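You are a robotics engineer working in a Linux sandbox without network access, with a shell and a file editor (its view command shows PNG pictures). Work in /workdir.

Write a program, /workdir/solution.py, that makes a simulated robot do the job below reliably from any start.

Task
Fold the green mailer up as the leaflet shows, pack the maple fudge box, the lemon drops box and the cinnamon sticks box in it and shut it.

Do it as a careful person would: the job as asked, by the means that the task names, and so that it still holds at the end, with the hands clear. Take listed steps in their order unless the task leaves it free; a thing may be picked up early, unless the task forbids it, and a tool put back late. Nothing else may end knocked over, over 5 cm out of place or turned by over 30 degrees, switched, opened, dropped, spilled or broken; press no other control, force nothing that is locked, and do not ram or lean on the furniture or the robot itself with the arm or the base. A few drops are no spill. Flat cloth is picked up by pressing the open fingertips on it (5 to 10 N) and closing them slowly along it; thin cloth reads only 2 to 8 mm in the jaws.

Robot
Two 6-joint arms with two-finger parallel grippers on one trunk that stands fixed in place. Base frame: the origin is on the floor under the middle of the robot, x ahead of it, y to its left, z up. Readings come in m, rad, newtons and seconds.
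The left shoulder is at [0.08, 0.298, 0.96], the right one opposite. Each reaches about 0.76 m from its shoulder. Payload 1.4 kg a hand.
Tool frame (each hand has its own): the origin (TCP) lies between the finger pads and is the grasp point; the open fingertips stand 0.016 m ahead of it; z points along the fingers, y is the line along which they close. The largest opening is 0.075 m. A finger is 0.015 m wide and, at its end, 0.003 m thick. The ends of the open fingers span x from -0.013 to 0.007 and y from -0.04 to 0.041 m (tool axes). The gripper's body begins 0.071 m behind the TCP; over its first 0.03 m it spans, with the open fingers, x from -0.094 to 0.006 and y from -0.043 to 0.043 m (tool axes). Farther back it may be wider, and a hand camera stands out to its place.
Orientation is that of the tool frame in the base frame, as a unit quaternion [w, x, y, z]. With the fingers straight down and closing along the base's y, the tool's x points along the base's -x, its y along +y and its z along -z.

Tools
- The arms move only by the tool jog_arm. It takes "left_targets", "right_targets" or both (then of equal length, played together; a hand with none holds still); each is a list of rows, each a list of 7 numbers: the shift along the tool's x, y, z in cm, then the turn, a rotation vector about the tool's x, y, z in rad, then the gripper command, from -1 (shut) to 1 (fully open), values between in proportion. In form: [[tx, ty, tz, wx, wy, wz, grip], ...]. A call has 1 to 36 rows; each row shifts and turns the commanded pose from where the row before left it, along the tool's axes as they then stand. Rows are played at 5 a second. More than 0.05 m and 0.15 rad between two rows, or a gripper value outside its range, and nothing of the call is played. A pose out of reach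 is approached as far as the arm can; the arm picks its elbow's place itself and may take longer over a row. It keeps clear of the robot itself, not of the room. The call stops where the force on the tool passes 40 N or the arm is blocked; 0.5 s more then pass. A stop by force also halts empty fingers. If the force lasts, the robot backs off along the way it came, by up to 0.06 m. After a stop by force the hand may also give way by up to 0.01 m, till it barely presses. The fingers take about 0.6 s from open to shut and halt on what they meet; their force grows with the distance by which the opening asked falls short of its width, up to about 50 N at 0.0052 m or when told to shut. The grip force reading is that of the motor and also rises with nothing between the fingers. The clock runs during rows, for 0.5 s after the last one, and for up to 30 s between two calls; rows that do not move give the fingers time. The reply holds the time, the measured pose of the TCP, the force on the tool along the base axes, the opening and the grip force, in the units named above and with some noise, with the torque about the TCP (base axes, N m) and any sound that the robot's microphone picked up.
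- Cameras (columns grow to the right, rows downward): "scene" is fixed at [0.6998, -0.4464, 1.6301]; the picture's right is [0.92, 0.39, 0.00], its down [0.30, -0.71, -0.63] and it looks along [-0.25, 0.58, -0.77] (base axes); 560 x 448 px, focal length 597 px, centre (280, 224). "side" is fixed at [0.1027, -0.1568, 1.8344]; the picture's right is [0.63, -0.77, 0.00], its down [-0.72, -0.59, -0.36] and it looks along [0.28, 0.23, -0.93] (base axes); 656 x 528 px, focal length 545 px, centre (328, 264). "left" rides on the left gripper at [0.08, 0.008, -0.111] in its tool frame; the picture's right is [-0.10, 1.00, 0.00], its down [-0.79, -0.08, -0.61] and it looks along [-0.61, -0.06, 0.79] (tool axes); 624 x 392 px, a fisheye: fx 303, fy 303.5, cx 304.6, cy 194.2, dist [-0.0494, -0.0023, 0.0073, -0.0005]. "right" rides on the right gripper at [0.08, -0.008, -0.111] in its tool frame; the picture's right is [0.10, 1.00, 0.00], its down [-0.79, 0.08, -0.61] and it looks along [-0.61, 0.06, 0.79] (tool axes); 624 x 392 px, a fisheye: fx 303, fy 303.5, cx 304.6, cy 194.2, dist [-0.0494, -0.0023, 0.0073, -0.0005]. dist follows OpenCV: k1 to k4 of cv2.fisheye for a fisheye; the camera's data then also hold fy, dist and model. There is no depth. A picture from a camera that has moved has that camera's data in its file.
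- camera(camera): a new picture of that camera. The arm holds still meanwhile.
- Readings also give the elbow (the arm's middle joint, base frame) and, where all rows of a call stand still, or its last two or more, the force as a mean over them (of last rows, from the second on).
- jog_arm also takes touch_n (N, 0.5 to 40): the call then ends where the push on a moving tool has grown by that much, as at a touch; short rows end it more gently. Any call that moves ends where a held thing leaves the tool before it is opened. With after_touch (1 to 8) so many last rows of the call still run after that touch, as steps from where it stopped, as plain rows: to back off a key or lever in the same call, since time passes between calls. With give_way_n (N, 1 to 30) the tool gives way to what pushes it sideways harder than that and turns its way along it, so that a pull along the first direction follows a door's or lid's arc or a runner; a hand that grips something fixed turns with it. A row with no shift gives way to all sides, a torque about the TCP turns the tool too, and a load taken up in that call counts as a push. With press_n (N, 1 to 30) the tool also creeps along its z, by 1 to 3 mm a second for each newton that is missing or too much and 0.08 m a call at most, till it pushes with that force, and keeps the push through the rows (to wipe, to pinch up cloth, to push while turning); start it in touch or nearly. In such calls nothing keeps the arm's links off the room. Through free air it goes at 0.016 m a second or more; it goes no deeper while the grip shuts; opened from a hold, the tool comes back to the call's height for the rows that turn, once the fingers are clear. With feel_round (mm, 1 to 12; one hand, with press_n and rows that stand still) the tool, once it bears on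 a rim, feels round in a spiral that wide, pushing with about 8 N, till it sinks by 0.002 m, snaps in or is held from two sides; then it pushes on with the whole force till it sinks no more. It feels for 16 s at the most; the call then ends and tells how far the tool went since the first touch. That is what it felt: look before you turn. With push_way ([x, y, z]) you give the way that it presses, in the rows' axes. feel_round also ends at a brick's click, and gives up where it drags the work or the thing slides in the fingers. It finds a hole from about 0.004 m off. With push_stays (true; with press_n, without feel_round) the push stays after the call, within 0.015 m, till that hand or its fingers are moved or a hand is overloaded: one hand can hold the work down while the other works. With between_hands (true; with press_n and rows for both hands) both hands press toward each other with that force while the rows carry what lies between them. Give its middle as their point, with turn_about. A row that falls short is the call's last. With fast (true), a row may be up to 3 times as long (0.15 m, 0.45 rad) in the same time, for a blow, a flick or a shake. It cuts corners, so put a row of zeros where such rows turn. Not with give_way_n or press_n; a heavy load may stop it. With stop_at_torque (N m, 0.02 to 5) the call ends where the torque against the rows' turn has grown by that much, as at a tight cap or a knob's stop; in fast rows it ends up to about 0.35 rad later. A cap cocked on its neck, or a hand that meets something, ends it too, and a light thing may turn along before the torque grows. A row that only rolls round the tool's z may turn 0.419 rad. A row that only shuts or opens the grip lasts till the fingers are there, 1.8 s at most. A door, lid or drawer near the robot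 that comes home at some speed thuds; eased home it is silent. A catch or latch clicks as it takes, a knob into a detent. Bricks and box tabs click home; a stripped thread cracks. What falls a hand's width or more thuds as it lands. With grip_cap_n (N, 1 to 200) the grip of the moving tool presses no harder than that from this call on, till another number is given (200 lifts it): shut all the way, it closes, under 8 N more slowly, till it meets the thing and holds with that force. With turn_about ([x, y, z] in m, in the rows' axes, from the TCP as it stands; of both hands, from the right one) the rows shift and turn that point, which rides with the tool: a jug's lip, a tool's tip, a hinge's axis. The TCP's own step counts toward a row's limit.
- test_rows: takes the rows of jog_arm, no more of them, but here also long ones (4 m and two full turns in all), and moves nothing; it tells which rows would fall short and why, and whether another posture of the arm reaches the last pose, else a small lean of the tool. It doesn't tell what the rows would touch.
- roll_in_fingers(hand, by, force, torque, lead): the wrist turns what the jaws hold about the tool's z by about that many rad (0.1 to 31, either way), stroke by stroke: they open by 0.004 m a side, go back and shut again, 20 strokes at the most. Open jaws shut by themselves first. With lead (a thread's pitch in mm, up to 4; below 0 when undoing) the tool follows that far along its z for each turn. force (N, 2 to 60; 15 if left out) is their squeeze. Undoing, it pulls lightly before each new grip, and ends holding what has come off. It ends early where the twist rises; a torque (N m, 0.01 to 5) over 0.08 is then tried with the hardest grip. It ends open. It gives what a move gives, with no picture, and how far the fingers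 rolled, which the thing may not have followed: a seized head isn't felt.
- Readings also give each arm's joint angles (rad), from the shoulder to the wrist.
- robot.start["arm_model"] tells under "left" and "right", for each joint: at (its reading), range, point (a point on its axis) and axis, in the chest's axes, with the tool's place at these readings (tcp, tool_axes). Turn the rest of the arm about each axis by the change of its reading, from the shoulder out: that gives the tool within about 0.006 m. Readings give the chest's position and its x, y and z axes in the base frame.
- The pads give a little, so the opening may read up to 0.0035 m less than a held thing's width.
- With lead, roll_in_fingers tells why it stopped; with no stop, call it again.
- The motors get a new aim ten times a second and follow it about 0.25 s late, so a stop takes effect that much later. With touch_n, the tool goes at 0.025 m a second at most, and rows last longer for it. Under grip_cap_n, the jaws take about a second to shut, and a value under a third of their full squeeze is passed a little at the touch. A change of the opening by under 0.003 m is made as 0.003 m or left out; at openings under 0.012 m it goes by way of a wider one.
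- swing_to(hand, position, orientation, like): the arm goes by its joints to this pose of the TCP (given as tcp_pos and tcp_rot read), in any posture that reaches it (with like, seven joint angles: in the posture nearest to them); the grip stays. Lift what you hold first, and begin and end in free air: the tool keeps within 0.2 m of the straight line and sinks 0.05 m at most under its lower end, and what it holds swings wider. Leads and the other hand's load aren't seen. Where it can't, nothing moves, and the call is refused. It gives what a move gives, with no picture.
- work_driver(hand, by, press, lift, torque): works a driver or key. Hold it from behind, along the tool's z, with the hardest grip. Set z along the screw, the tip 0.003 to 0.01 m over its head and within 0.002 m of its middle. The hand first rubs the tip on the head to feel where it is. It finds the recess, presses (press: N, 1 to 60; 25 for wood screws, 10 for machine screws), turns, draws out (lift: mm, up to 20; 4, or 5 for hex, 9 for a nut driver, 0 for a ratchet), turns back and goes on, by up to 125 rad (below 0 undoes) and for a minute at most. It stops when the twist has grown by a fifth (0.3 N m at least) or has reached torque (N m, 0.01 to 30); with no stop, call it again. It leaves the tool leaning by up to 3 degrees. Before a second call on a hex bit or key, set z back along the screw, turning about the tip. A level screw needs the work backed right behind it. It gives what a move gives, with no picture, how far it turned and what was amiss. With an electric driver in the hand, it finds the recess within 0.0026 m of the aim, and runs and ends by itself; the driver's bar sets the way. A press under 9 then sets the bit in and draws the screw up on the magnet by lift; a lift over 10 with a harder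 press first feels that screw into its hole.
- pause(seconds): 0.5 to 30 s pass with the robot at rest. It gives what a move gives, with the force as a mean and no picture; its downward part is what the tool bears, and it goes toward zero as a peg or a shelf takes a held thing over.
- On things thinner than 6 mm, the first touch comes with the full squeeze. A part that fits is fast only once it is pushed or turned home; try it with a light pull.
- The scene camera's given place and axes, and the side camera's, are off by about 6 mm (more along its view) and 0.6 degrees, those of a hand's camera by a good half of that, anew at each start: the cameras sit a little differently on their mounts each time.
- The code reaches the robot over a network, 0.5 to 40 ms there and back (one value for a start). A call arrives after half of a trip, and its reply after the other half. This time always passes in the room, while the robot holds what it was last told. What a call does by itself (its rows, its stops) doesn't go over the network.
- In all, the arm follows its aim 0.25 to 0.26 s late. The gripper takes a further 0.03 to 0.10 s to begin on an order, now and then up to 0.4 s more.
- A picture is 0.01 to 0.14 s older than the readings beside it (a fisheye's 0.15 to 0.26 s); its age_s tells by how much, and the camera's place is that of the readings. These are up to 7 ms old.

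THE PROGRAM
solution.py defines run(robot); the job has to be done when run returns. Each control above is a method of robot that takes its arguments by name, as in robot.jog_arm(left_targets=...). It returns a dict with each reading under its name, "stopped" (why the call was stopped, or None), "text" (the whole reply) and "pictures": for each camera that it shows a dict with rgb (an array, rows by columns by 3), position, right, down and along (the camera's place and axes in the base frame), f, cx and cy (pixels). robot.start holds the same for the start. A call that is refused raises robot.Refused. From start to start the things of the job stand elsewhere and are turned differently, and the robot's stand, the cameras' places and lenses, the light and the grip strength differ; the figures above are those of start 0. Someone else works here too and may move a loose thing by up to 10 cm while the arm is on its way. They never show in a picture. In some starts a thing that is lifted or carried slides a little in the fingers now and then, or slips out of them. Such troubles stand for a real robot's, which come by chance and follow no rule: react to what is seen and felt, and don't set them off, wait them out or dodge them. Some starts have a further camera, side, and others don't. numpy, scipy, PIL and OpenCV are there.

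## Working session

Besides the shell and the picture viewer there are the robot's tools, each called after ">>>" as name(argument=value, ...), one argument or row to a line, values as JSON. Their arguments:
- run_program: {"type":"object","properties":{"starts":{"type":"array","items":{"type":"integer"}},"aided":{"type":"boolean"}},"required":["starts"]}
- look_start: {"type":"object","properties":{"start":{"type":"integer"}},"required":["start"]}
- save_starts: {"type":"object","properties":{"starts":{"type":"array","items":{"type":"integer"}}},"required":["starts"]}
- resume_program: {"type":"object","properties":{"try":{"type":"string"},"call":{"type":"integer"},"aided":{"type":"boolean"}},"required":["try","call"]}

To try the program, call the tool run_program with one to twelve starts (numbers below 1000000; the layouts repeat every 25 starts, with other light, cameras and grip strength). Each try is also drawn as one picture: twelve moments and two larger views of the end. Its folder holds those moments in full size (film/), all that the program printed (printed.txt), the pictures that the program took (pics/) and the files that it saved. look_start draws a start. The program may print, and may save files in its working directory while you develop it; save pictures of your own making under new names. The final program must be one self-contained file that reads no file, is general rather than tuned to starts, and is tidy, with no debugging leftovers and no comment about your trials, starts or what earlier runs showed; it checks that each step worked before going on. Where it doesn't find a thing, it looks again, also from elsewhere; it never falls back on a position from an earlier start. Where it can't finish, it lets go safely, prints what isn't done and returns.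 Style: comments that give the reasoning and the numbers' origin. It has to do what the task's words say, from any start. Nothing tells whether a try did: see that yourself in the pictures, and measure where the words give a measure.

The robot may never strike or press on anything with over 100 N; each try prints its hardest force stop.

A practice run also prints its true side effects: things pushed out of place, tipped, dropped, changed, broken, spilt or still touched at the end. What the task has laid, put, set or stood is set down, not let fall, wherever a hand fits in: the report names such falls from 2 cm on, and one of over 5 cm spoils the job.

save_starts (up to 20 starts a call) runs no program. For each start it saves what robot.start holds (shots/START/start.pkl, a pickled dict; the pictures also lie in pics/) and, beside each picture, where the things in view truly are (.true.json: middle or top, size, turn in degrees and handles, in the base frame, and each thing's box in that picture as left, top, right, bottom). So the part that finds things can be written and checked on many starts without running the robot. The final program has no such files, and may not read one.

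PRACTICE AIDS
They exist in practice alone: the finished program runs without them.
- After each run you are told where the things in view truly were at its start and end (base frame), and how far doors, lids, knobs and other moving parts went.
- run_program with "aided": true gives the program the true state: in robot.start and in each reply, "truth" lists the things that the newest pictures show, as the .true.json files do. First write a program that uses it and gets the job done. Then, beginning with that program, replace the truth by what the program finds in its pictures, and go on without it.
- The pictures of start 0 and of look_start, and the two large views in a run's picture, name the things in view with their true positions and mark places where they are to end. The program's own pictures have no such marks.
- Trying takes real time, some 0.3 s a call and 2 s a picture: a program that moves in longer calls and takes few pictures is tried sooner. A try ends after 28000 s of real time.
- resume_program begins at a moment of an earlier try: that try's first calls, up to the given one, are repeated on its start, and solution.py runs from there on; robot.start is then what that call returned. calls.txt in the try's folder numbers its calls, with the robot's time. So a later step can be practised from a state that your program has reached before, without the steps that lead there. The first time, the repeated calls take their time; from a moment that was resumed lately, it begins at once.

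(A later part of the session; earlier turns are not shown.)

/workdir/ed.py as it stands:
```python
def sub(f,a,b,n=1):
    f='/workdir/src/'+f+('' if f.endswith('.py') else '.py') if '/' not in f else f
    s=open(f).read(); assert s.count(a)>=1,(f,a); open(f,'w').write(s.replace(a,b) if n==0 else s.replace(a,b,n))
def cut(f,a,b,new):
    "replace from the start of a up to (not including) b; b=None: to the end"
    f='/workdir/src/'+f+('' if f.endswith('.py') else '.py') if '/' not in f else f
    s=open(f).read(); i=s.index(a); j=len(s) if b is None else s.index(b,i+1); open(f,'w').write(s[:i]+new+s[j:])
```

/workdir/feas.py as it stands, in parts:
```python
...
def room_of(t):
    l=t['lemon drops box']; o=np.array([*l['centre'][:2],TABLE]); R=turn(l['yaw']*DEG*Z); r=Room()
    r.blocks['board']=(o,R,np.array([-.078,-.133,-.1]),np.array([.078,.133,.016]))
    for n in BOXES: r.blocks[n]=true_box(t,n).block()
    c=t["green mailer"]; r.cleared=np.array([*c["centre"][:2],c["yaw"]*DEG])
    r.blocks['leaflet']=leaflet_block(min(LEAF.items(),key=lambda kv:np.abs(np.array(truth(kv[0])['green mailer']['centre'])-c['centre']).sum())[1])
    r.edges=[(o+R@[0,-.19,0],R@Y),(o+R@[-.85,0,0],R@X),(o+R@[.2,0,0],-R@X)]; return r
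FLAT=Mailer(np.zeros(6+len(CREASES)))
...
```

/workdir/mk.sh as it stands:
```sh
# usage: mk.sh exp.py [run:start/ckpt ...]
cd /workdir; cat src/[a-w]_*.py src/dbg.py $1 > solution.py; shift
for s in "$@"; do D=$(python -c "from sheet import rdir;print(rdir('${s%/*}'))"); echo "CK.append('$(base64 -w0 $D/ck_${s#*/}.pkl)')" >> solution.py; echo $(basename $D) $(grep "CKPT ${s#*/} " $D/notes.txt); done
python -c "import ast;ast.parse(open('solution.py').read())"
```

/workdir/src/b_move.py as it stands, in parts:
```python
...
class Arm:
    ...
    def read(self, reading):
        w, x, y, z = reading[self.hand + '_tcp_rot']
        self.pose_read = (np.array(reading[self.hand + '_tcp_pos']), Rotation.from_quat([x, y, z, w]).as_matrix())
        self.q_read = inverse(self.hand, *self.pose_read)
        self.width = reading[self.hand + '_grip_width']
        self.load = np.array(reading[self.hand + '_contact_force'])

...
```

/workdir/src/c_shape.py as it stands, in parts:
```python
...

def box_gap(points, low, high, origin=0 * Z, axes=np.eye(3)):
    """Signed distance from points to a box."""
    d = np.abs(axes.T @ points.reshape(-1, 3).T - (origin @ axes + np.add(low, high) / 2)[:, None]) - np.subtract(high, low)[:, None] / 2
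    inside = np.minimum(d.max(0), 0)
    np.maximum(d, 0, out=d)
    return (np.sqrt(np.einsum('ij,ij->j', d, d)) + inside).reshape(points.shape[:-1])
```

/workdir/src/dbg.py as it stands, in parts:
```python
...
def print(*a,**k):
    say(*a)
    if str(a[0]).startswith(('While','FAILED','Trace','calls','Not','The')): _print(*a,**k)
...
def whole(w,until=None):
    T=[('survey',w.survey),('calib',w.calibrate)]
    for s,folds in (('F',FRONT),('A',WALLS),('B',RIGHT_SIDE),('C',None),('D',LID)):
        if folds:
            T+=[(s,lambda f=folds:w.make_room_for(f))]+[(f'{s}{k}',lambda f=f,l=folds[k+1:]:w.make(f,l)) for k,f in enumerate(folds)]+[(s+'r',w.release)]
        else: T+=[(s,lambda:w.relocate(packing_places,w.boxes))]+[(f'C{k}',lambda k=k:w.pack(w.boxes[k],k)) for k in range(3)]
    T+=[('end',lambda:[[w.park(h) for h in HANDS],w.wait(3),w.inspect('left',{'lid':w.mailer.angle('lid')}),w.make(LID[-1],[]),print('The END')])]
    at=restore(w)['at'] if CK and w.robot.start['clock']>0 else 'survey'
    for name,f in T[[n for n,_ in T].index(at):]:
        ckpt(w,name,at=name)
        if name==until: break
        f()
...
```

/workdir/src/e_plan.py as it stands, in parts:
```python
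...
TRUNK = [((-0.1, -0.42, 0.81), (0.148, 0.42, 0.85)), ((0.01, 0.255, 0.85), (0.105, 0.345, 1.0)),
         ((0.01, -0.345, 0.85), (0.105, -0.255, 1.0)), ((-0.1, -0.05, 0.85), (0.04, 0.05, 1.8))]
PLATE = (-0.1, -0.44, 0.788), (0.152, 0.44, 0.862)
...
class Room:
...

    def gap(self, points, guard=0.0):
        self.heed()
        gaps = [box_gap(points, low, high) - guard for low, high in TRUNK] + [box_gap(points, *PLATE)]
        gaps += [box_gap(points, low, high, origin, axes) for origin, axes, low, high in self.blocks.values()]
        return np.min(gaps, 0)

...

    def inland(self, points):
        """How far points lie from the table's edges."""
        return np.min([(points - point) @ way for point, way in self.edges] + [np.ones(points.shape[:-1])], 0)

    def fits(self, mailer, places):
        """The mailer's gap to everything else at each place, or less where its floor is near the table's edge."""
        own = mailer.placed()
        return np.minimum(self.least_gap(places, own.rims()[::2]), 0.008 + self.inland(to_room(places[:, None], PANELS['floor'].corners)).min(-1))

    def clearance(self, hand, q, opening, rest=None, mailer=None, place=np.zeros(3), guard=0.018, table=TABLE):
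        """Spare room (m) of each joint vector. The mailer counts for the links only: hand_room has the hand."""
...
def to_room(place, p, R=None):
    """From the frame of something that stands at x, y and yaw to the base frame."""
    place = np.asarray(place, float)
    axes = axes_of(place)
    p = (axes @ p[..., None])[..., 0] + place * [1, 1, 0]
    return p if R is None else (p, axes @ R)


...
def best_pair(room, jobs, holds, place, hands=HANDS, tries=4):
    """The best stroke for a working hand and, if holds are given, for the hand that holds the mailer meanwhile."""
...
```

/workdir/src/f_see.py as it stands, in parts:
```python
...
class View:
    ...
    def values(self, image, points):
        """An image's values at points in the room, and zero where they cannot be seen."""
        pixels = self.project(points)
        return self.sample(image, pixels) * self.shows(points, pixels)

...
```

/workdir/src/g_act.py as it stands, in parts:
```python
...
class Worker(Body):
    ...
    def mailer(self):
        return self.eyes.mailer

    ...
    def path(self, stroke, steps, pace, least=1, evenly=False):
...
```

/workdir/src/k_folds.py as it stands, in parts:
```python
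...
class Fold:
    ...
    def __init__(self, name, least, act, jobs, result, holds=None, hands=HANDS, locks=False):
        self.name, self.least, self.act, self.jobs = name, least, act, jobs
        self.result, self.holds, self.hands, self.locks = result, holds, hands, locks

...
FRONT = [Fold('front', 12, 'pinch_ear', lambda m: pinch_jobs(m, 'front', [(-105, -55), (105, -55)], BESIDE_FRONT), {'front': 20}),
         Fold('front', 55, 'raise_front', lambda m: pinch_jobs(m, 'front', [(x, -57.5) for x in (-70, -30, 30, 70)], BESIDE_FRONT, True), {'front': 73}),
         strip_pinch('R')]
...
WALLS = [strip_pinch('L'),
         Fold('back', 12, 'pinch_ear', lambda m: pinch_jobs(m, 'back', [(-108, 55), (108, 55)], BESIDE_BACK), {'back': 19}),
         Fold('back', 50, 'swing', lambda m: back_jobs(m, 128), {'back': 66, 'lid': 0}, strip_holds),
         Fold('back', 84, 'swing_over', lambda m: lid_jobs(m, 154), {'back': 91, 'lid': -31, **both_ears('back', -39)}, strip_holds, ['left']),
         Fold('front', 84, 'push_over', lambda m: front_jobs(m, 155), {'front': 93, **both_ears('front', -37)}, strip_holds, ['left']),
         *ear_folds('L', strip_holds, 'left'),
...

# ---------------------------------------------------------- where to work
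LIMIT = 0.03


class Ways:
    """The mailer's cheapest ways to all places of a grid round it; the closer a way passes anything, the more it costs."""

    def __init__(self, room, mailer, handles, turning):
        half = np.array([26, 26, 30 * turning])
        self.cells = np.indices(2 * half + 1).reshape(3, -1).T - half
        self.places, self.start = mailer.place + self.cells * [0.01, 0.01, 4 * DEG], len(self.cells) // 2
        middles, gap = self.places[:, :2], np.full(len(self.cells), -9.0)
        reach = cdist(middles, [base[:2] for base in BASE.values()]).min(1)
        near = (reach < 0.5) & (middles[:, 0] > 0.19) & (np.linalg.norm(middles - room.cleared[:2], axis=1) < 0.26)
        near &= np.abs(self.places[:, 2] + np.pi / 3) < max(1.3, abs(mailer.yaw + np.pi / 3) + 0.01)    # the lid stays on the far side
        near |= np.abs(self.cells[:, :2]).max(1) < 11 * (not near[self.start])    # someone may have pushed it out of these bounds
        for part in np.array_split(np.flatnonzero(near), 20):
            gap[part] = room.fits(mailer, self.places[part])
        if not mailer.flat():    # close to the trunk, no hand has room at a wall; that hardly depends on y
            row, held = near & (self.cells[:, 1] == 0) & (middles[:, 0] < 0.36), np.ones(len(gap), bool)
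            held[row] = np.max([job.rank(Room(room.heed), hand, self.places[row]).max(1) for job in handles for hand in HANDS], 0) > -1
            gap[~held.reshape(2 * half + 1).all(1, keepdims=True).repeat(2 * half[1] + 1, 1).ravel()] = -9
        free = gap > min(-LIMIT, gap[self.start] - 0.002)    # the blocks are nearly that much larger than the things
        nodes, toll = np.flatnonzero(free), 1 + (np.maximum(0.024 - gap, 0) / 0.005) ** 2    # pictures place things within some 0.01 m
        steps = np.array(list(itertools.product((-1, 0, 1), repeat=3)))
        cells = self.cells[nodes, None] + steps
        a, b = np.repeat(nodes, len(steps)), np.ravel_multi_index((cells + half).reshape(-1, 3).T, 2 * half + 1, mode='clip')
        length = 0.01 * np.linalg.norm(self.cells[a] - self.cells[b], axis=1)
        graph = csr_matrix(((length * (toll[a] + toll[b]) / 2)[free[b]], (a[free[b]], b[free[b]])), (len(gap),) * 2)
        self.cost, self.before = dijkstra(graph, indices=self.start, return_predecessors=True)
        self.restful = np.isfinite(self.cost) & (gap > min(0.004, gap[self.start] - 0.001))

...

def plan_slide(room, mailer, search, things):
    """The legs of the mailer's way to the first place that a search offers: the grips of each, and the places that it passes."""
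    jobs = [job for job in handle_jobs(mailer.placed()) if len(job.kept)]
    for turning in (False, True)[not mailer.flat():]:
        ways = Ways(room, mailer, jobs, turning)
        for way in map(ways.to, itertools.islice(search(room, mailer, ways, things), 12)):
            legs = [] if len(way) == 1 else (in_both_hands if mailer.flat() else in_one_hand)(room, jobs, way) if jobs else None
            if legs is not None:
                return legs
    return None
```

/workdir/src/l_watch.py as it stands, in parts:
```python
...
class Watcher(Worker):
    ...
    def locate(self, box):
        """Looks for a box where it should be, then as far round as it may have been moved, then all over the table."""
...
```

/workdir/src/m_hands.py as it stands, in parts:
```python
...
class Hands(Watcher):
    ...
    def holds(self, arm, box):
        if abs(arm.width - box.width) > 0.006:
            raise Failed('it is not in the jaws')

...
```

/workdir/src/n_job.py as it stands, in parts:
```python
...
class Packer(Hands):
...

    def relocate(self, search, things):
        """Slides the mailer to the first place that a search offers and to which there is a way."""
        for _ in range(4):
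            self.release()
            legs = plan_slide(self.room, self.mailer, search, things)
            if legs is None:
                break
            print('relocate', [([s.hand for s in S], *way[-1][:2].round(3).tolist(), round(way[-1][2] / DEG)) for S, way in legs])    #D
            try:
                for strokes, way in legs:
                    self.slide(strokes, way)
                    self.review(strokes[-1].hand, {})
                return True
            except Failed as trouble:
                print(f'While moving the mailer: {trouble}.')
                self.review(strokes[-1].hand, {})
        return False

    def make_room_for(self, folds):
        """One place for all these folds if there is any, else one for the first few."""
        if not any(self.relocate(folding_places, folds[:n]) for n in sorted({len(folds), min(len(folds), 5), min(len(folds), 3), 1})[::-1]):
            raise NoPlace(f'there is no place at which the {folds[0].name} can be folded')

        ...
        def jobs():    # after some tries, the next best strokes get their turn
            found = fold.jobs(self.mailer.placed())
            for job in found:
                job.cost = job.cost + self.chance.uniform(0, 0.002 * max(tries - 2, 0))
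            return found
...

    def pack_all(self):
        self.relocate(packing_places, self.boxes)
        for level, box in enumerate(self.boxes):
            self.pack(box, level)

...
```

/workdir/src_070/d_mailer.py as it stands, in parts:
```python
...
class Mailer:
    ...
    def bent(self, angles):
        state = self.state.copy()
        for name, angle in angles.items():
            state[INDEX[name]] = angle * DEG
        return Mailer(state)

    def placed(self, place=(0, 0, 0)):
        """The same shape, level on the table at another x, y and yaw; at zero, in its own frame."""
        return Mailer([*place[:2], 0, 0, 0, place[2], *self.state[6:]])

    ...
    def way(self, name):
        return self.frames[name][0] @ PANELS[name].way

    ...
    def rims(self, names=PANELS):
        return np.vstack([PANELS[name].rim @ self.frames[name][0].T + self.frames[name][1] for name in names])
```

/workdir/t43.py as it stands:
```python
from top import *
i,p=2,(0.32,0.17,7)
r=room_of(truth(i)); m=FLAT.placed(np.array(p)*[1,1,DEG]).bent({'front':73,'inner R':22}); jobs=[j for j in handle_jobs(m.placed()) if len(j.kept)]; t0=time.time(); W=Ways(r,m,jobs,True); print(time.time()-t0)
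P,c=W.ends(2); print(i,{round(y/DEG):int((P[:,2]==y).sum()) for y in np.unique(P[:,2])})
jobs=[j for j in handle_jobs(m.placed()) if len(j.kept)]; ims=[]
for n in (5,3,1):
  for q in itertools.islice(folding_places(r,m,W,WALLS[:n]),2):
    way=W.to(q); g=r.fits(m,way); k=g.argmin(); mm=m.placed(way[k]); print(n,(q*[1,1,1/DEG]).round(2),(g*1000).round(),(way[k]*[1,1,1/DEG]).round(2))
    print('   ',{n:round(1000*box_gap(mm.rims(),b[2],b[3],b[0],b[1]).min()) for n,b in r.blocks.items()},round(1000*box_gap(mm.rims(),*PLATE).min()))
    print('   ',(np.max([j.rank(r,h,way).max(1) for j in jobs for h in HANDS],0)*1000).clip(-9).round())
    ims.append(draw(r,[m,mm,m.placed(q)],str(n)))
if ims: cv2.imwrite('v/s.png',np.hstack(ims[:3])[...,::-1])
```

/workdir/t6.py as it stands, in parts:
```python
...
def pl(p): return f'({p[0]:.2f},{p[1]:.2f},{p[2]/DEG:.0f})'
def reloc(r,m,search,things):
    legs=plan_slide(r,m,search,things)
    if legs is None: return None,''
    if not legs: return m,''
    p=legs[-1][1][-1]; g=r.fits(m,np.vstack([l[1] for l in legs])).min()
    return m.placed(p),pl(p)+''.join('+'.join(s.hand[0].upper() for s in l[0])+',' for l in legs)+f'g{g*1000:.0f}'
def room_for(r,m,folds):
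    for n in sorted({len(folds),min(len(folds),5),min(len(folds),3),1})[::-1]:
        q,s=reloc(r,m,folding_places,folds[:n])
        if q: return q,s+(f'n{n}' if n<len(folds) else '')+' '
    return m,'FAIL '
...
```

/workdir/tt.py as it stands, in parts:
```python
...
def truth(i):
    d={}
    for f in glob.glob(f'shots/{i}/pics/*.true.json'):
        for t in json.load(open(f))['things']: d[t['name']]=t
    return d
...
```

```bash
cd /workdir && cat > /tmp/e.py <<'E'
import sys; sys.path.insert(0,'/workdir')
from ed import *
sub('c_shape.py','''def box_gap(points, low, high, origin=0 * Z, axes=np.eye(3)):
    """Signed distance from points to a box."""''','''def box_gap(points, low, high, origin=0 * Z, axes=np.eye(3), steep=1.0):
    """Signed distance from points to a box; heights count so many times."""''')
sub('c_shape.py',"    inside = np.minimum(d.max(0), 0)","    d[2] *= steep\n    inside = np.minimum(d.max(0), 0)")
cut('e_plan.py',"    def gap(self, points, guard=0.0):","    def inland(",'''    def gap(self, points, guard=0.0, steep=1.0):
        self.heed()
        gaps = [box_gap(points, low, high) - guard for low, high in TRUNK] + [box_gap(points, *PLATE, steep=steep)]
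        gaps += [box_gap(points, low, high, origin, axes, steep) for origin, axes, low, high in self.blocks.values()]
        return np.min(gaps, 0)

    def least_gap(self, places, points, steep=1.0):
        """The least gap of some points of the mailer at each place; a tenth of them tell where all are needed."""
        gap = self.gap(to_room(places[:, None], points[::10]), 0, steep).min(-1, initial=1)
        near = (gap > -0.02) & (gap < 0.06)
        gap[near] = self.gap(to_room(places[near, None], points), 0, steep).min(-1, initial=1)
        return gap

''')
sub('e_plan.py','''        """The mailer's gap to everything else at each place, or less where its floor is near the table's edge."""
        own = mailer.placed()
        return np.minimum(self.least_gap(places, own.rims()[::2]), 0.008''','''        """The mailer's gap to everything else at each place, or less where its floor is near the table's edge.

        Heights count fourfold: card that slides a little too low over a thing sweeps it along all the way."""
        own = mailer.placed()
        return np.minimum(self.least_gap(places, own.rims()[::2], 4), 0.008''')
E
python /tmp/e.py; sed -i 's/b\[0\],b\[1\])/b[0],b[1],4)/; s/\*PLATE)/*PLATE,steep=4)/' t43.py;  OMP_NUM_THREADS=1 python t43.py | head -12
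```

```text
1.4686856269836426
2 {-97: 2, -89: 2, -1: 1, 7: 15}
5 [0.28 0.25 -97] [30 22 15 9 3 -3 -6 -8 -9 -11 -13 -8 -7 -5 -5 -4 -2 1 4 6 9 10 10 11 13 14 11 7] [0.3 0.16 -33]
    {'board': -6, 'maple fudge': 52, 'lemon drops': -13, 'cinnamon sticks': 0, 'leaflet': -8} -8
    [12 12 12 12 12 12 12 12 12 12 11 11 10 10 10 8 8 6 1 2 3 3 0 -1 -2 -1 1 4]
5 [0.28 0.23 -97] [30 22 15 9 3 -3 -6 -8 -9 -11 -13 -8 -7 -5 -5 -4 -2 1 4 6 9 10 10 11 13 14 8] [0.3 0.16 -33]
    {'board': -6, 'maple fudge': 52, 'lemon drops': -13, 'cinnamon sticks': 0, 'leaflet': -8} -8
    [12 12 12 12 12 12 12 12 12 12 11 11 10 10 10 8 8 6 1 2 3 3 0 -1 -2 -1 3]
3 [0.28 0.25 -97] [30 22 15 9 3 -3 -6 -8 -9 -11 -13 -8 -7 -5 -5 -4 -2 1 4 6 9 10 10 11 13 14 11 7] [0.3 0.16 -33]
    {'board': -6, 'maple fudge': 52, 'lemon drops': -13, 'cinnamon sticks': 0, 'leaflet': -8} -8
    [12 12 12 12 12 12 12 12 12 12 11 11 10 10 10 8 8 6 1 2 3 3 0 -1 -2 -1 1 4]
3 [0.28 0.23 -97] [30 22 15 9 3 -3 -6 -8 -9 -11 -13 -8 -7 -5 -5 -4 -2 1 4 6 9 10 10 11 13 14 8] [0.3 0.16 -33]
```

View /workdir/v/s.png

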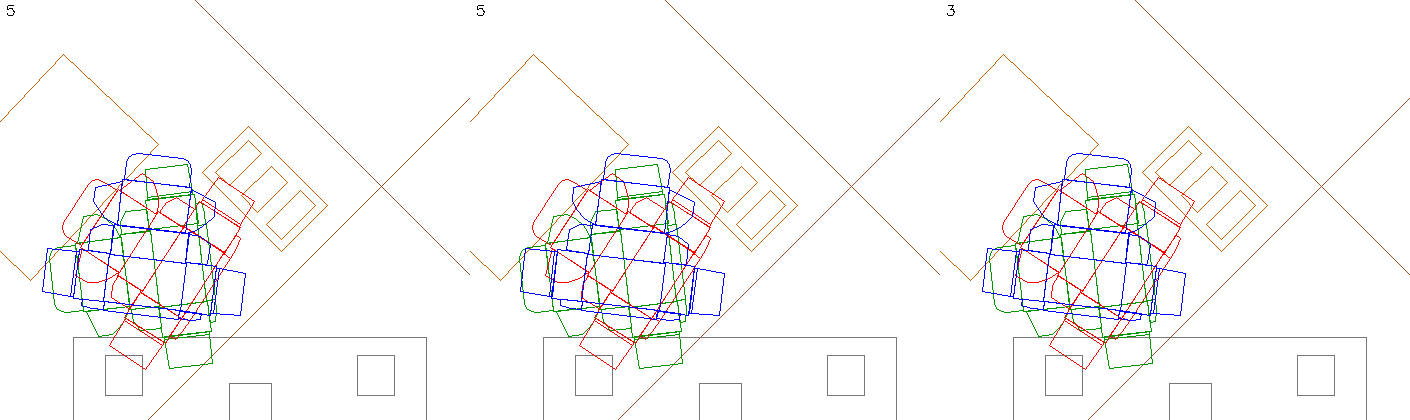

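```bash
cd /workdir && sed -i 's/^LIMIT = 0.03/LIMIT = 0.006/' src/k_folds.py && cat > t51.py <<'E'
import sys; A=sys.argv[1:]; sys.argv=sys.argv[:1]
exec(open('t6.py').read())
for i in map(int,A):
    r=room_of(truth(i)); m=FLAT.placed(r.cleared); m,s=room_for(r,m,FRONT); print(i,s)
    for f in FRONT: m=m.bent(f.result)
    for order in ([1,2],[0,3,4,5,6,7,8,9]):
        folds=[WALLS[k] for k in order]; m,s=room_for(r,m,folds)
        for k,f in enumerate(folds):
            for _ in range(2):
                sh=m.placed(); q,a,b=best_pair(r,f.jobs(sh),f.holds and f.holds(sh),m.place,f.hands)
                if a or _: break
                m,x=room_for(r,m,folds[k:]); s+=' '+x
            s+=(a.hand[0]+f'{q*1000:.0f}' if a else '?'); m=m.bent(f.result)
        print('  ',s,flush=True)
E
OMP_NUM_THREADS=1 python t51.py 2 13 & OMP_NUM_THREADS=1 python t51.py 19 ; wait
```

```text
19 (0.32,0.15,-1)R+L,g8 
   (0.28,0.17,-89)L,L,g1 l9r10
2 (0.32,0.17,7)R+L,g9 
   (0.34,0.17,7)L,g18n1 l9 (0.28,0.25,-97)L,L,g2 r10
   FAIL  FAIL ?l9 (0.34,0.07,-97)L,g9 l1l-0l-3l1l1l1
   FAIL  FAIL ?l9l-2 (0.32,0.15,-97)L,g15n3 l-0l-3l10l10 (0.32,0.25,-73)L,g19 l7
13 (0.32,0.17,-1)R+L,g16 
   (0.28,0.19,-89)L,g4 l9r10
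   FAIL  FAIL ?l9 (0.34,0.09,-97)L,g20 l6l-0l-3l10l10l3
```

```bash
cd /workdir && cat > /tmp/e.py <<'E'
import sys; sys.path.insert(0,'/workdir')
from ed import *
sub('k_folds.py',"LIMIT = 0.006\n\n\n","")
sub('k_folds.py',"    def __init__(self, room, mailer, handles, turning):","    def __init__(self, room, mailer, handles, turning, graze):")
sub('k_folds.py',"min(-LIMIT, gap[self.start] - 0.002)    # the blocks are nearly that much larger than the things","min(-graze, gap[self.start] - 0.002)")
sub('k_folds.py',"def plan_slide(room, mailer, search, things):","def plan_slide(room, mailer, search, things, graze):")
sub('k_folds.py',"Ways(room, mailer, jobs, turning)","Ways(room, mailer, jobs, turning, graze)")
sub('k_folds.py',"# ---------------------------------------------------------- where to work\n","""# ---------------------------------------------------------- where to work
# How deep the mailer may cut into the room's blocks on its way: as far as they are larger than
# the things, or, if there is no other way, so far that a strip's end nudges a box on its board.
GRAZE = (0.006, 0.018)


""")
sub('n_job.py',"def relocate(self, search, things):","def relocate(self, search, things, graze=GRAZE[0]):")
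sub('n_job.py',"plan_slide(self.room, self.mailer, search, things)","plan_slide(self.room, self.mailer, search, things, graze)")
sub('n_job.py',"        if not any(self.relocate(folding_places, folds[:n]) for n in sorted({len(folds), min(len(folds), 5), min(len(folds), 3), 1})[::-1]):",
"        counts = sorted({min(len(folds), n) for n in (99, 5, 3, 1)}, reverse=True)\n        if not any(self.relocate(folding_places, folds[:n], graze) for graze in GRAZE for n in counts):")
sub('n_job.py','''    def pack_all(self):
        self.relocate(packing_places, self.boxes)
''','''    def prepare_packing(self):    #D
        for box in self.boxes:    #D
            self.locate(box)    #D
        self.relocate(packing_places, self.boxes)    #D

    def pack_all(self):
        for box in self.boxes:
            self.locate(box)
        self.relocate(packing_places, self.boxes)
''')
sub('dbg.py',"T+=[(s,lambda:w.relocate(packing_places,w.boxes))]","T+=[(s,w.prepare_packing)]")
sub('./t6.py',"def reloc(r,m,search,things):\n    legs=plan_slide(r,m,search,things)","def reloc(r,m,search,things,g=GRAZE[0]):\n    legs=plan_slide(r,m,search,things,g)")
sub('./t6.py',"    for n in sorted({len(folds),min(len(folds),5),min(len(folds),3),1})[::-1]:\n        q,s=reloc(r,m,folding_places,folds[:n])","    for g,n in itertools.product(GRAZE,sorted({len(folds),min(len(folds),5),min(len(folds),3),1})[::-1]):\n        q,s=reloc(r,m,folding_places,folds[:n],g)")
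E
python /tmp/e.py; (OMP_NUM_THREADS=1 timeout 570 python t6.py 2 13 18 0 1 3 5 > t6a.txt &  OMP_NUM_THREADS=1 timeout 570 python t6.py 19 4 9 11 6 7 8 > t6b.txt; wait); cat t6a.txt t6b.txt
```

```text
2 (0.24,0.21,-25) | F (0.32,0.17,7)R+L,g9 l12l2l12 3s | A (0.28,0.21,-89)L,L,g-10n1 l10 (0.28,0.23,-97)L,g10n3 l4r10l9l-2 (0.32,0.15,-97)L,g15n3 l-0l-3l10l10 (0.32,0.25,-73)L,g19 l7 50s | B (0.34,0.23,-89)L,g36 r-6r4r3 6s | C (0.26,0.11,-109)L,g24r4r6l5 24s | D (0.30,0.13,-93)L,g31 r11l1r6l10 19s
13 (0.28,0.19,-17) | F (0.32,0.17,-1)R+L,g16 l12l2l12 3s | A (0.32,0.21,-97)L,g4n5 l12l9r10l9l7 (0.34,0.09,-97)L,g20 l-0l-3l10l10l3 18s | B (0.36,0.17,-89)L,g21 r2r4r7 7s | C (0.32,0.09,-49)L,g66r4r6l4 28s | D (0.34,0.09,-73)L,g68 l11l9r6l9 20s
18 (0.29,0.15,-52) | F (0.33,0.11,-52)L,g7 l5l2r-1 1s | A (0.33,0.15,-92)L,g15 l12l9r10l9l8l-0l-3l12l10l7 10s | B (0.35,0.15,-84)L,g72 r2r4r7 8s | C (0.31,0.15,-44)R,g48r4r4l4 24s | D (0.37,0.09,-68)L,g63 l11l9r-1l9 24s
0 (0.33,0.27,-36) | F (0.35,0.23,-36)L,g18 l12l2l12 1s | A (0.35,0.25,-92)L,g20 l12l9r10l9l10l-0l-3l11l10l7 9s | B (0.33,0.21,-76)L,g49 r2r4r3 6s | C (0.33,0.21,-56)L,g53l5*l2l4 20s | D (0.30,0.19,-88)L,g12 r11l6r6l10 21s
1 (0.33,0.19,-35) | F  l1l1l12 1s | A (0.35,0.19,-91)L,g4 l12l9r10l9l11l-0l-3l12l10l5 10s | B (0.35,0.19,-83)L,g90 r2r4r7 7s | C (0.35,0.11,-23)L,g55r4l3*l2 20s | D (0.35,0.09,-71)L,g37 l11l9r6l9 20s
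3 (0.32,0.23,-44) | F (0.33,0.22,-44)L,g-13 l2l2l12 1s | A (0.33,0.22,-92)L,g1 l12l9r10l9l8l-0l-3l12l10l7 9s | B (0.35,0.20,-84)L,g62 r2r4r7 6s | C (0.35,0.08,-4)L,g20r4l4l4 21s | D (0.37,0.08,-68)L,g22 l11l9r-1l9 15s
5 (0.31,0.15,-65) | F  l0l2l12 1s | A (0.33,0.13,-89)L,g1 l12l7r10l9l8l-0l-3l12l10l7 8s | B (0.33,0.13,-81)L,g64 r2r4r7 6s | C (0.33,0.13,-61)L,g86r4r4l4 18s | D (0.35,0.11,-69)L,g100 l11l9r6l9 19s
19 (0.28,0.17,-41) | F (0.32,0.15,-1)R+L,g8 l12l2l12 5s | A (0.28,0.23,-113)L,L,L,g1n5 l12l9r10l1l2 (0.34,0.13,-89)L,g12 l-0l-3l12l10l7 18s | B (0.34,0.15,-89)L,g23 r2r4r7 6s | C (0.30,0.15,-49)L,g46r4r6l4 24s | D (0.30,0.15,-89)R,g48 r11l6r6l10 24s
4 (0.42,-0.14,-80) | F (0.36,-0.00,-80)R,g16 l2l2r12 1s | A (0.34,0.02,-104)L,g28 l12l9r10l9l11l-0l-4l12l10l7 13s | B (0.36,0.02,-88)L,g34 r2r4r7 9s | C r4r6r6 26s | D (0.34,0.02,-72)L,g22 l11l9r6l9 15s
9 (0.32,0.04,-82) | F (0.33,0.26,-82)L,g13 l1l2l12 2s | A (0.31,0.12,-114)L,g23 l12l9r10l9l8l-0l-3l10l10l7 12s | B (0.35,0.12,-90)L,g65 r2r4r7 8s | C (0.31,0.08,-90)L,g97r4r6r6 50s | D  r11l6r6l9 30s
11 (0.43,-0.18,-81) | F (0.36,0.04,-81)R,g-0 l0l2r10 2s | A (0.34,0.04,-105)R,g30 l12l9r10l9l11l-0l-3l12l10l7 10s | B (0.36,0.04,-89)L,g37 r2r4r7 8s | C r4r6r6 19s | D (0.34,0.04,-73)L,g28 l11l9r6l9 11s
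6 (0.35,0.23,-42) | F  l10l2l12 1s | A (0.35,0.19,-90)L,g17 l12l9r10l1l6l-0l-3l10l10l7 10s | B (0.31,0.21,-74)L,g40 r2r3r3 6s | C (0.31,0.21,-54)L,g47r4*l3*l-1 19s | D (0.31,0.21,-86)L,g34 r11l6r6l10 21s
7 (0.39,0.27,-49) | F (0.35,0.26,-49)L,g16 l10l2l12 1s | A (0.35,0.26,-89)L,g36 l12l9r-1l-0l6l-0l-3l9l9l7 10s | B (0.35,0.22,-81)L,g20n1 r2r4 (0.35,0.20,-65)L,g21 r3 13s | C (0.35,0.24,-45)L,g29l5*l0l2 14s | D (0.33,0.24,-85)L,g17 r11l6r6l10 18s
8 (0.40,0.19,-44) | F (0.34,0.21,-44)L,g8 l10l2l12 1s | A (0.34,0.21,-92)L,g22 l12l9r10l0l4l-0l-3l7l8l7 10s | B (0.32,0.23,-76)L,g50 r2r4r3 6s | C (0.32,0.23,-56)L,g62r4*l2*l-1 15s | D (0.32,0.21,-88)L,g36 r11l6r6l10 19s
```

```bash
cd /workdir && python lint.py; sh mk.sh x_run.py && cp -r src src_071
```

```text
unknown self attrs {'chance', '__dict__'}
unused globals ['Panel', 'VERBOSE', 'cmp', 'run', 'snap', 'sync']
unused methods ['__getattr__', 'ang', 'frame']
unused attrs []
```

>>> run_program(
  starts=[52,63,69,68,54,59,61,39,53,51,55,57],
  aided=true,
)

```text
start 52: the program ran to its end; ended at 295 s after 167 calls; force stops 0; side effects: none; picture: runs/071_start52/film.png
truly, at the start (base frame, m): green mailer middle [0.242, 0.212, 0.751], turned -25.0 degrees; maple fudge box middle [0.44, -0.098, 0.774], turned -45.0 degrees; green mailer inside top [0.244, 0.216, 0.753], turned -25.0 degrees; lemon drops box middle [0.502, -0.035, 0.774], turned -45.0 degrees; cinnamon sticks box middle [0.564, 0.027, 0.774], turned -45.0 degrees; green mailer right back ear middle [0.385, 0.245, 0.751], turned to 0.0 degrees (shut 90.0, open 0.0); green mailer right lid wing middle [0.418, 0.331, 0.751], turned to 0.0 degrees (shut 90.0, open 0.0); green mailer back wall middle [0.282, 0.296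, 0.751], turned to -0.0 degrees (shut 90.0, open 0.0); green mailer lid middle [0.32, 0.378, 0.751], turned to -0.0 degrees (shut 90.0, open 0.0); green mailer right outer wall middle [0.359, 0.157, 0.751], turned to -0.0 degrees (shut 90.0, open 0.0); green mailer right wall top middle [0.394, 0.141, 0.751], turned to 0.0 degrees (shut 90.0, open 0.0); green mailer right inner wall middle [0.429, 0.125, 0.751], turned to 0.0 degrees (shut 90.0, open 0.0); green mailer tuck flap middle [0.357, 0.456, 0.751], turned to -0.0 degrees (shut 90.0, open 0.0); green mailer left back ear middle [0.177, 0.344, 0.751], turned to 0.0 degrees (shut 90.0, open 0.0); green mailer left lid wing middle [0.222, 0.423, 0.751], turned to 0.0 degrees (shut 90.0, open 0.0); mailer leaflet middle [0.553, 0.485, 0.883], turned -44.0 degrees
truly, at the end (base frame, m): green mailer middle [0.326, 0.181, 0.752], turned -2.0 degrees; maple fudge box middle [0.44, -0.098, 0.774], turned -45.0 degrees; green mailer inside top [0.326, 0.185, 0.753], turned -2.0 degrees; lemon drops box middle [0.502, -0.035, 0.774], turned -45.0 degrees; cinnamon sticks box middle [0.564, 0.027, 0.774], turned -45.0 degrees; green mailer tuck flap middle [0.335, 0.45, 0.752], turned to 0.2 degrees (shut 90.0, open 0.0); green mailer left lid wing middle [0.224, 0.366, 0.752], turned to 0.1 degrees (shut 90.0, open 0.0); green mailer lid middle [0.332, 0.363, 0.752], turned to -0.0 degrees (shut 90.0, open 0.0); green mailer left back ear middle [0.214, 0.275, 0.752], turned to 0.1 degrees (shut 90.0, open 0.0); mailer leaflet middle [0.553, 0.485, 0.883], turned -44.0 degrees; green mailer back wall middle [0.329, 0.273, 0.752], turned to -0.0 degrees (shut 90.0, open 0.0); green mailer right lid wing middle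 [0.44, 0.359, 0.752], turned to 0.2 degrees (shut 90.0, open 0.0)
truly, parts that move: green mailer right back ear turns from 90 (shut) to 0 (open) degrees: 0 at the start, 0 to 0.2 on the way, 0.2 at the end; green mailer right lid wing turns from 90 (shut) to 0 (open) degrees: 0 at the start, 0 to 0.2 on the way, 0.2 at the end; green mailer back wall turns from 90 (shut) to 0 (open) degrees: -0 at the start, -0.4 to 2.9 on the way, -0 at the end; green mailer lid turns from 90 (shut) to 0 (open) degrees: -0 at the start, -0 to -0 on the way, -0 at the end; green mailer right outer wall turns from 90 (shut) to 0 (open) degrees: -0 at the start, -0.1 to 0.5 on the way, 0.1 at the end; green mailer right wall top turns from 90 (shut) to 0 (open) degrees: 0 at the start, -1.5 to 4.7 on the way, -0.8 at the end; green mailer right inner wall turns from 90 (shut) to 0 (open) degrees: 0 at the start, 0 to 49.7 on the way, 23.9 at the end; green mailer tuck flap turns from 90 (shut) to 0 (open) degrees: -0 at the start, -0 to 0.2 on the way, 0.2 at the end
FAILED there is no place at which the inner L can be folded
calls 167 wall 267 cpu 27

start 63: the program ran to its end; ended at 947 s after 724 calls; force stops 1, the hardest at 40 N; side effects: none; picture: runs/071_start63/film.png
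truly, at the start (base frame, m): green mailer middle [0.28, 0.19, 0.751], turned -17.0 degrees; maple fudge box middle [0.475, -0.133, 0.774], turned -45.0 degrees; green mailer inside top [0.281, 0.194, 0.753], turned -17.0 degrees; lemon drops box middle [0.537, -0.071, 0.774], turned -45.0 degrees; cinnamon sticks box middle [0.6, -0.009, 0.774], turned -45.0 degrees; green mailer back wall middle [0.307, 0.279, 0.751], turned to -0.0 degrees (shut 90.0, open 0.0); green mailer right outer wall middle [0.403, 0.153, 0.751], turned to -0.0 degrees (shut 90.0, open 0.0); green mailer right back ear middle [0.417, 0.244, 0.751], turned to 0.0 degrees (shut 90.0, open 0.0); green mailer right wall top middle [0.441, 0.142, 0.751], turned to 0.0 degrees (shut 90.0, open 0.0); green mailer front wall middle [0.253, 0.103, 0.751], turned to 0.0 degrees (shut 90.0, open 0.0); green mailer right front ear middle [0.364, 0.07, 0.751], turned to -0.0 degrees (shut 90.0, open 0.0); green mailer lid middle [0.333, 0.365, 0.751], turned to -0.0 degrees (shut 90.0, open 0.0); green mailer right lid wing middle [0.437, 0.333, 0.751], turned to 0.0 degrees (shut 90.0, open 0.0); green mailer right inner wall middle [0.477, 0.13, 0.751], turned to 0.0 degrees (shut 90.0, open 0.0); green mailer left back ear middle [0.196, 0.311, 0.751], turned to 0.0 degrees (shut 90.0, open 0.0); green mailer left outer wall middle [0.157, 0.228, 0.751], turned to -0.0 degrees (shut 90.0, open 0.0)
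truly, at the end (base frame, m): green mailer middle [0.354, 0.082, 0.751], turned -98.0 degrees; maple fudge box middle [0.475, -0.133, 0.774], turned -45.0 degrees; green mailer inside top [0.358, 0.082, 0.753], turned -98.0 degrees; lemon drops box middle [0.537, -0.071, 0.774], turned -45.0 degrees; cinnamon sticks box middle [0.6, -0.009, 0.774], turned -45.0 degrees; green mailer left inner wall middle [0.383, 0.285, 0.76], turned to 13.5 degrees (shut 90.0, open 0.0)
truly, parts that move: green mailer back wall turns from 90 (shut) to 0 (open) degrees: -0 at the start, -0.7 to 90.9 on the way, 90.2 at the end; green mailer right outer wall turns from 90 (shut) to 0 (open) degrees: -0 at the start, -3.7 to 2 on the way, 0.1 at the end; green mailer right back ear turns from 90 (shut) to 0 (open) degrees: 0 at the start, -73.7 to 0.4 on the way, -39.3 at the end; green mailer right wall top turns from 90 (shut) to 0 (open) degrees: 0 at the start, -5.6 to 4.6 on the way, -1.5 at the end; green mailer front wall turns from 90 (shut) to 0 (open) degrees: 0 at the start, 0 to 144.2 on the way, 85.6 at the end; green mailer right front ear turns from 90 (shut) to 0 (open) degrees: -0 at the start, -16.8 to 2.2 on the way, -3.7 at the end; green mailer lid turns from 90 (shut) to 0 (open) degrees: -0 at the start, -70 to 40.5 on the way, -32.4 at the end; green mailer right lid wing turns from 90 (shut) to 0 (open) degrees: 0 at the start, -18.9 to 20.2 on the way, -6.8 at the end
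FAILED the front does not stay folded
calls 722 wall 876 cpu 66

start 69: the program ran to its end; ended at 1767 s after 1302 calls; force stops 0; side effects: none; picture: runs/071_start69/film.png
truly, at the start (base frame, m): green mailer middle [0.283, 0.173, 0.751], turned -41.0 degrees; maple fudge box middle [0.475, -0.133, 0.774], turned -45.0 degrees; green mailer inside top [0.285, 0.176, 0.753], turned -41.0 degrees; lemon drops box middle [0.537, -0.071, 0.774], turned -45.0 degrees; cinnamon sticks box middle [0.6, -0.009, 0.774], turned -45.0 degrees; green mailer back wall middle [0.344, 0.242, 0.751], turned to -0.0 degrees (shut 90.0, open 0.0); green mailer right back ear middle [0.429, 0.165, 0.751], turned to 0.0 degrees (shut 90.0, open 0.0); green mailer right outer wall middle [0.379, 0.087, 0.751], turned to -0.0 degrees (shut 90.0, open 0.0); green mailer lid middle [0.403, 0.31, 0.751], turned to -0.0 degrees (shut 90.0, open 0.0); green mailer right lid wing middle [0.484, 0.238, 0.751], turned to 0.0 degrees (shut 90.0, open 0.0); green mailer left back ear middle [0.256, 0.317, 0.751], turned to 0.0 degrees (shut 90.0, open 0.0); green mailer right wall top middle [0.408, 0.062, 0.751], turned to 0.0 degrees (shut 90.0, open 0.0); green mailer front wall middle [0.222, 0.104, 0.751], turned to 0.0 degrees (shut 90.0, open 0.0); green mailer left outer wall middle [0.186, 0.258, 0.751], turned to -0.0 degrees (shut 90.0, open 0.0); green mailer right front ear middle [0.309, 0.029, 0.751], turned to -0.0 degrees (shut 90.0, open 0.0); green mailer left lid wing middle [0.322, 0.381, 0.751], turned to 0.0 degrees (shut 90.0, open 0.0)
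truly, at the end (base frame, m): green mailer left wall top middle [0.348, 0.195, 0.823], turned to 81.0 degrees (shut 90.0, open 0.0); green mailer left outer wall middle [0.348, 0.198, 0.787], turned to 89.7 degrees (shut 90.0, open 0.0); green mailer left inner wall middle [0.347, 0.191, 0.789], turned to 98.4 degrees (shut 90.0, open 0.0); green mailer left lid wing middle [0.349, 0.186, 0.794], turned to 92.5 degrees (shut 90.0, open 0.0)
truly, parts that move: green mailer back wall turns from 90 (shut) to 0 (open) degrees: -0 at the start, -0.2 to 109 on the way, 90.7 at the end; green mailer right back ear turns from 90 (shut) to 0 (open) degrees: 0 at the start, -74.5 to 158 on the way, 89.5 at the end; green mailer right outer wall turns from 90 (shut) to 0 (open) degrees: -0 at the start, -6 to 90.4 on the way, 89.7 at the end; green mailer lid turns from 90 (shut) to 0 (open) degrees: -0 at the start, -67.5 to 91.5 on the way, 91.5 at the end; green mailer right lid wing turns from 90 (shut) to 0 (open) degrees: 0 at the start, -25.1 to 165.7 on the way, 97.7 at the end; green mailer left back ear turns from 90 (shut) to 0 (open) degrees: 0 at the start, -74.5 to 141.5 on the way, 89.5 at the end; green mailer right wall top turns from 90 (shut) to 0 (open) degrees: 0 at the start, -6.2 to 98.2 on the way, 81.2 at the end; green mailer front wall turns from 90 (shut) to 0 (open) degrees: 0 at the start, 0 to 155.4 on the way, 89.4 at the end
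While moving the mailer: the mailer is not where it was.
While packing the maple fudge box: a finger has come down on it.
While packing the lemon drops box: it is not where it was.
The END
calls 1302 wall 1657 cpu 138

start 68: the program ran to its end; ended at 2059 s after 1531 calls; force stops 1, the hardest at 40 N; side effects: none; picture: runs/071_start68/film.png
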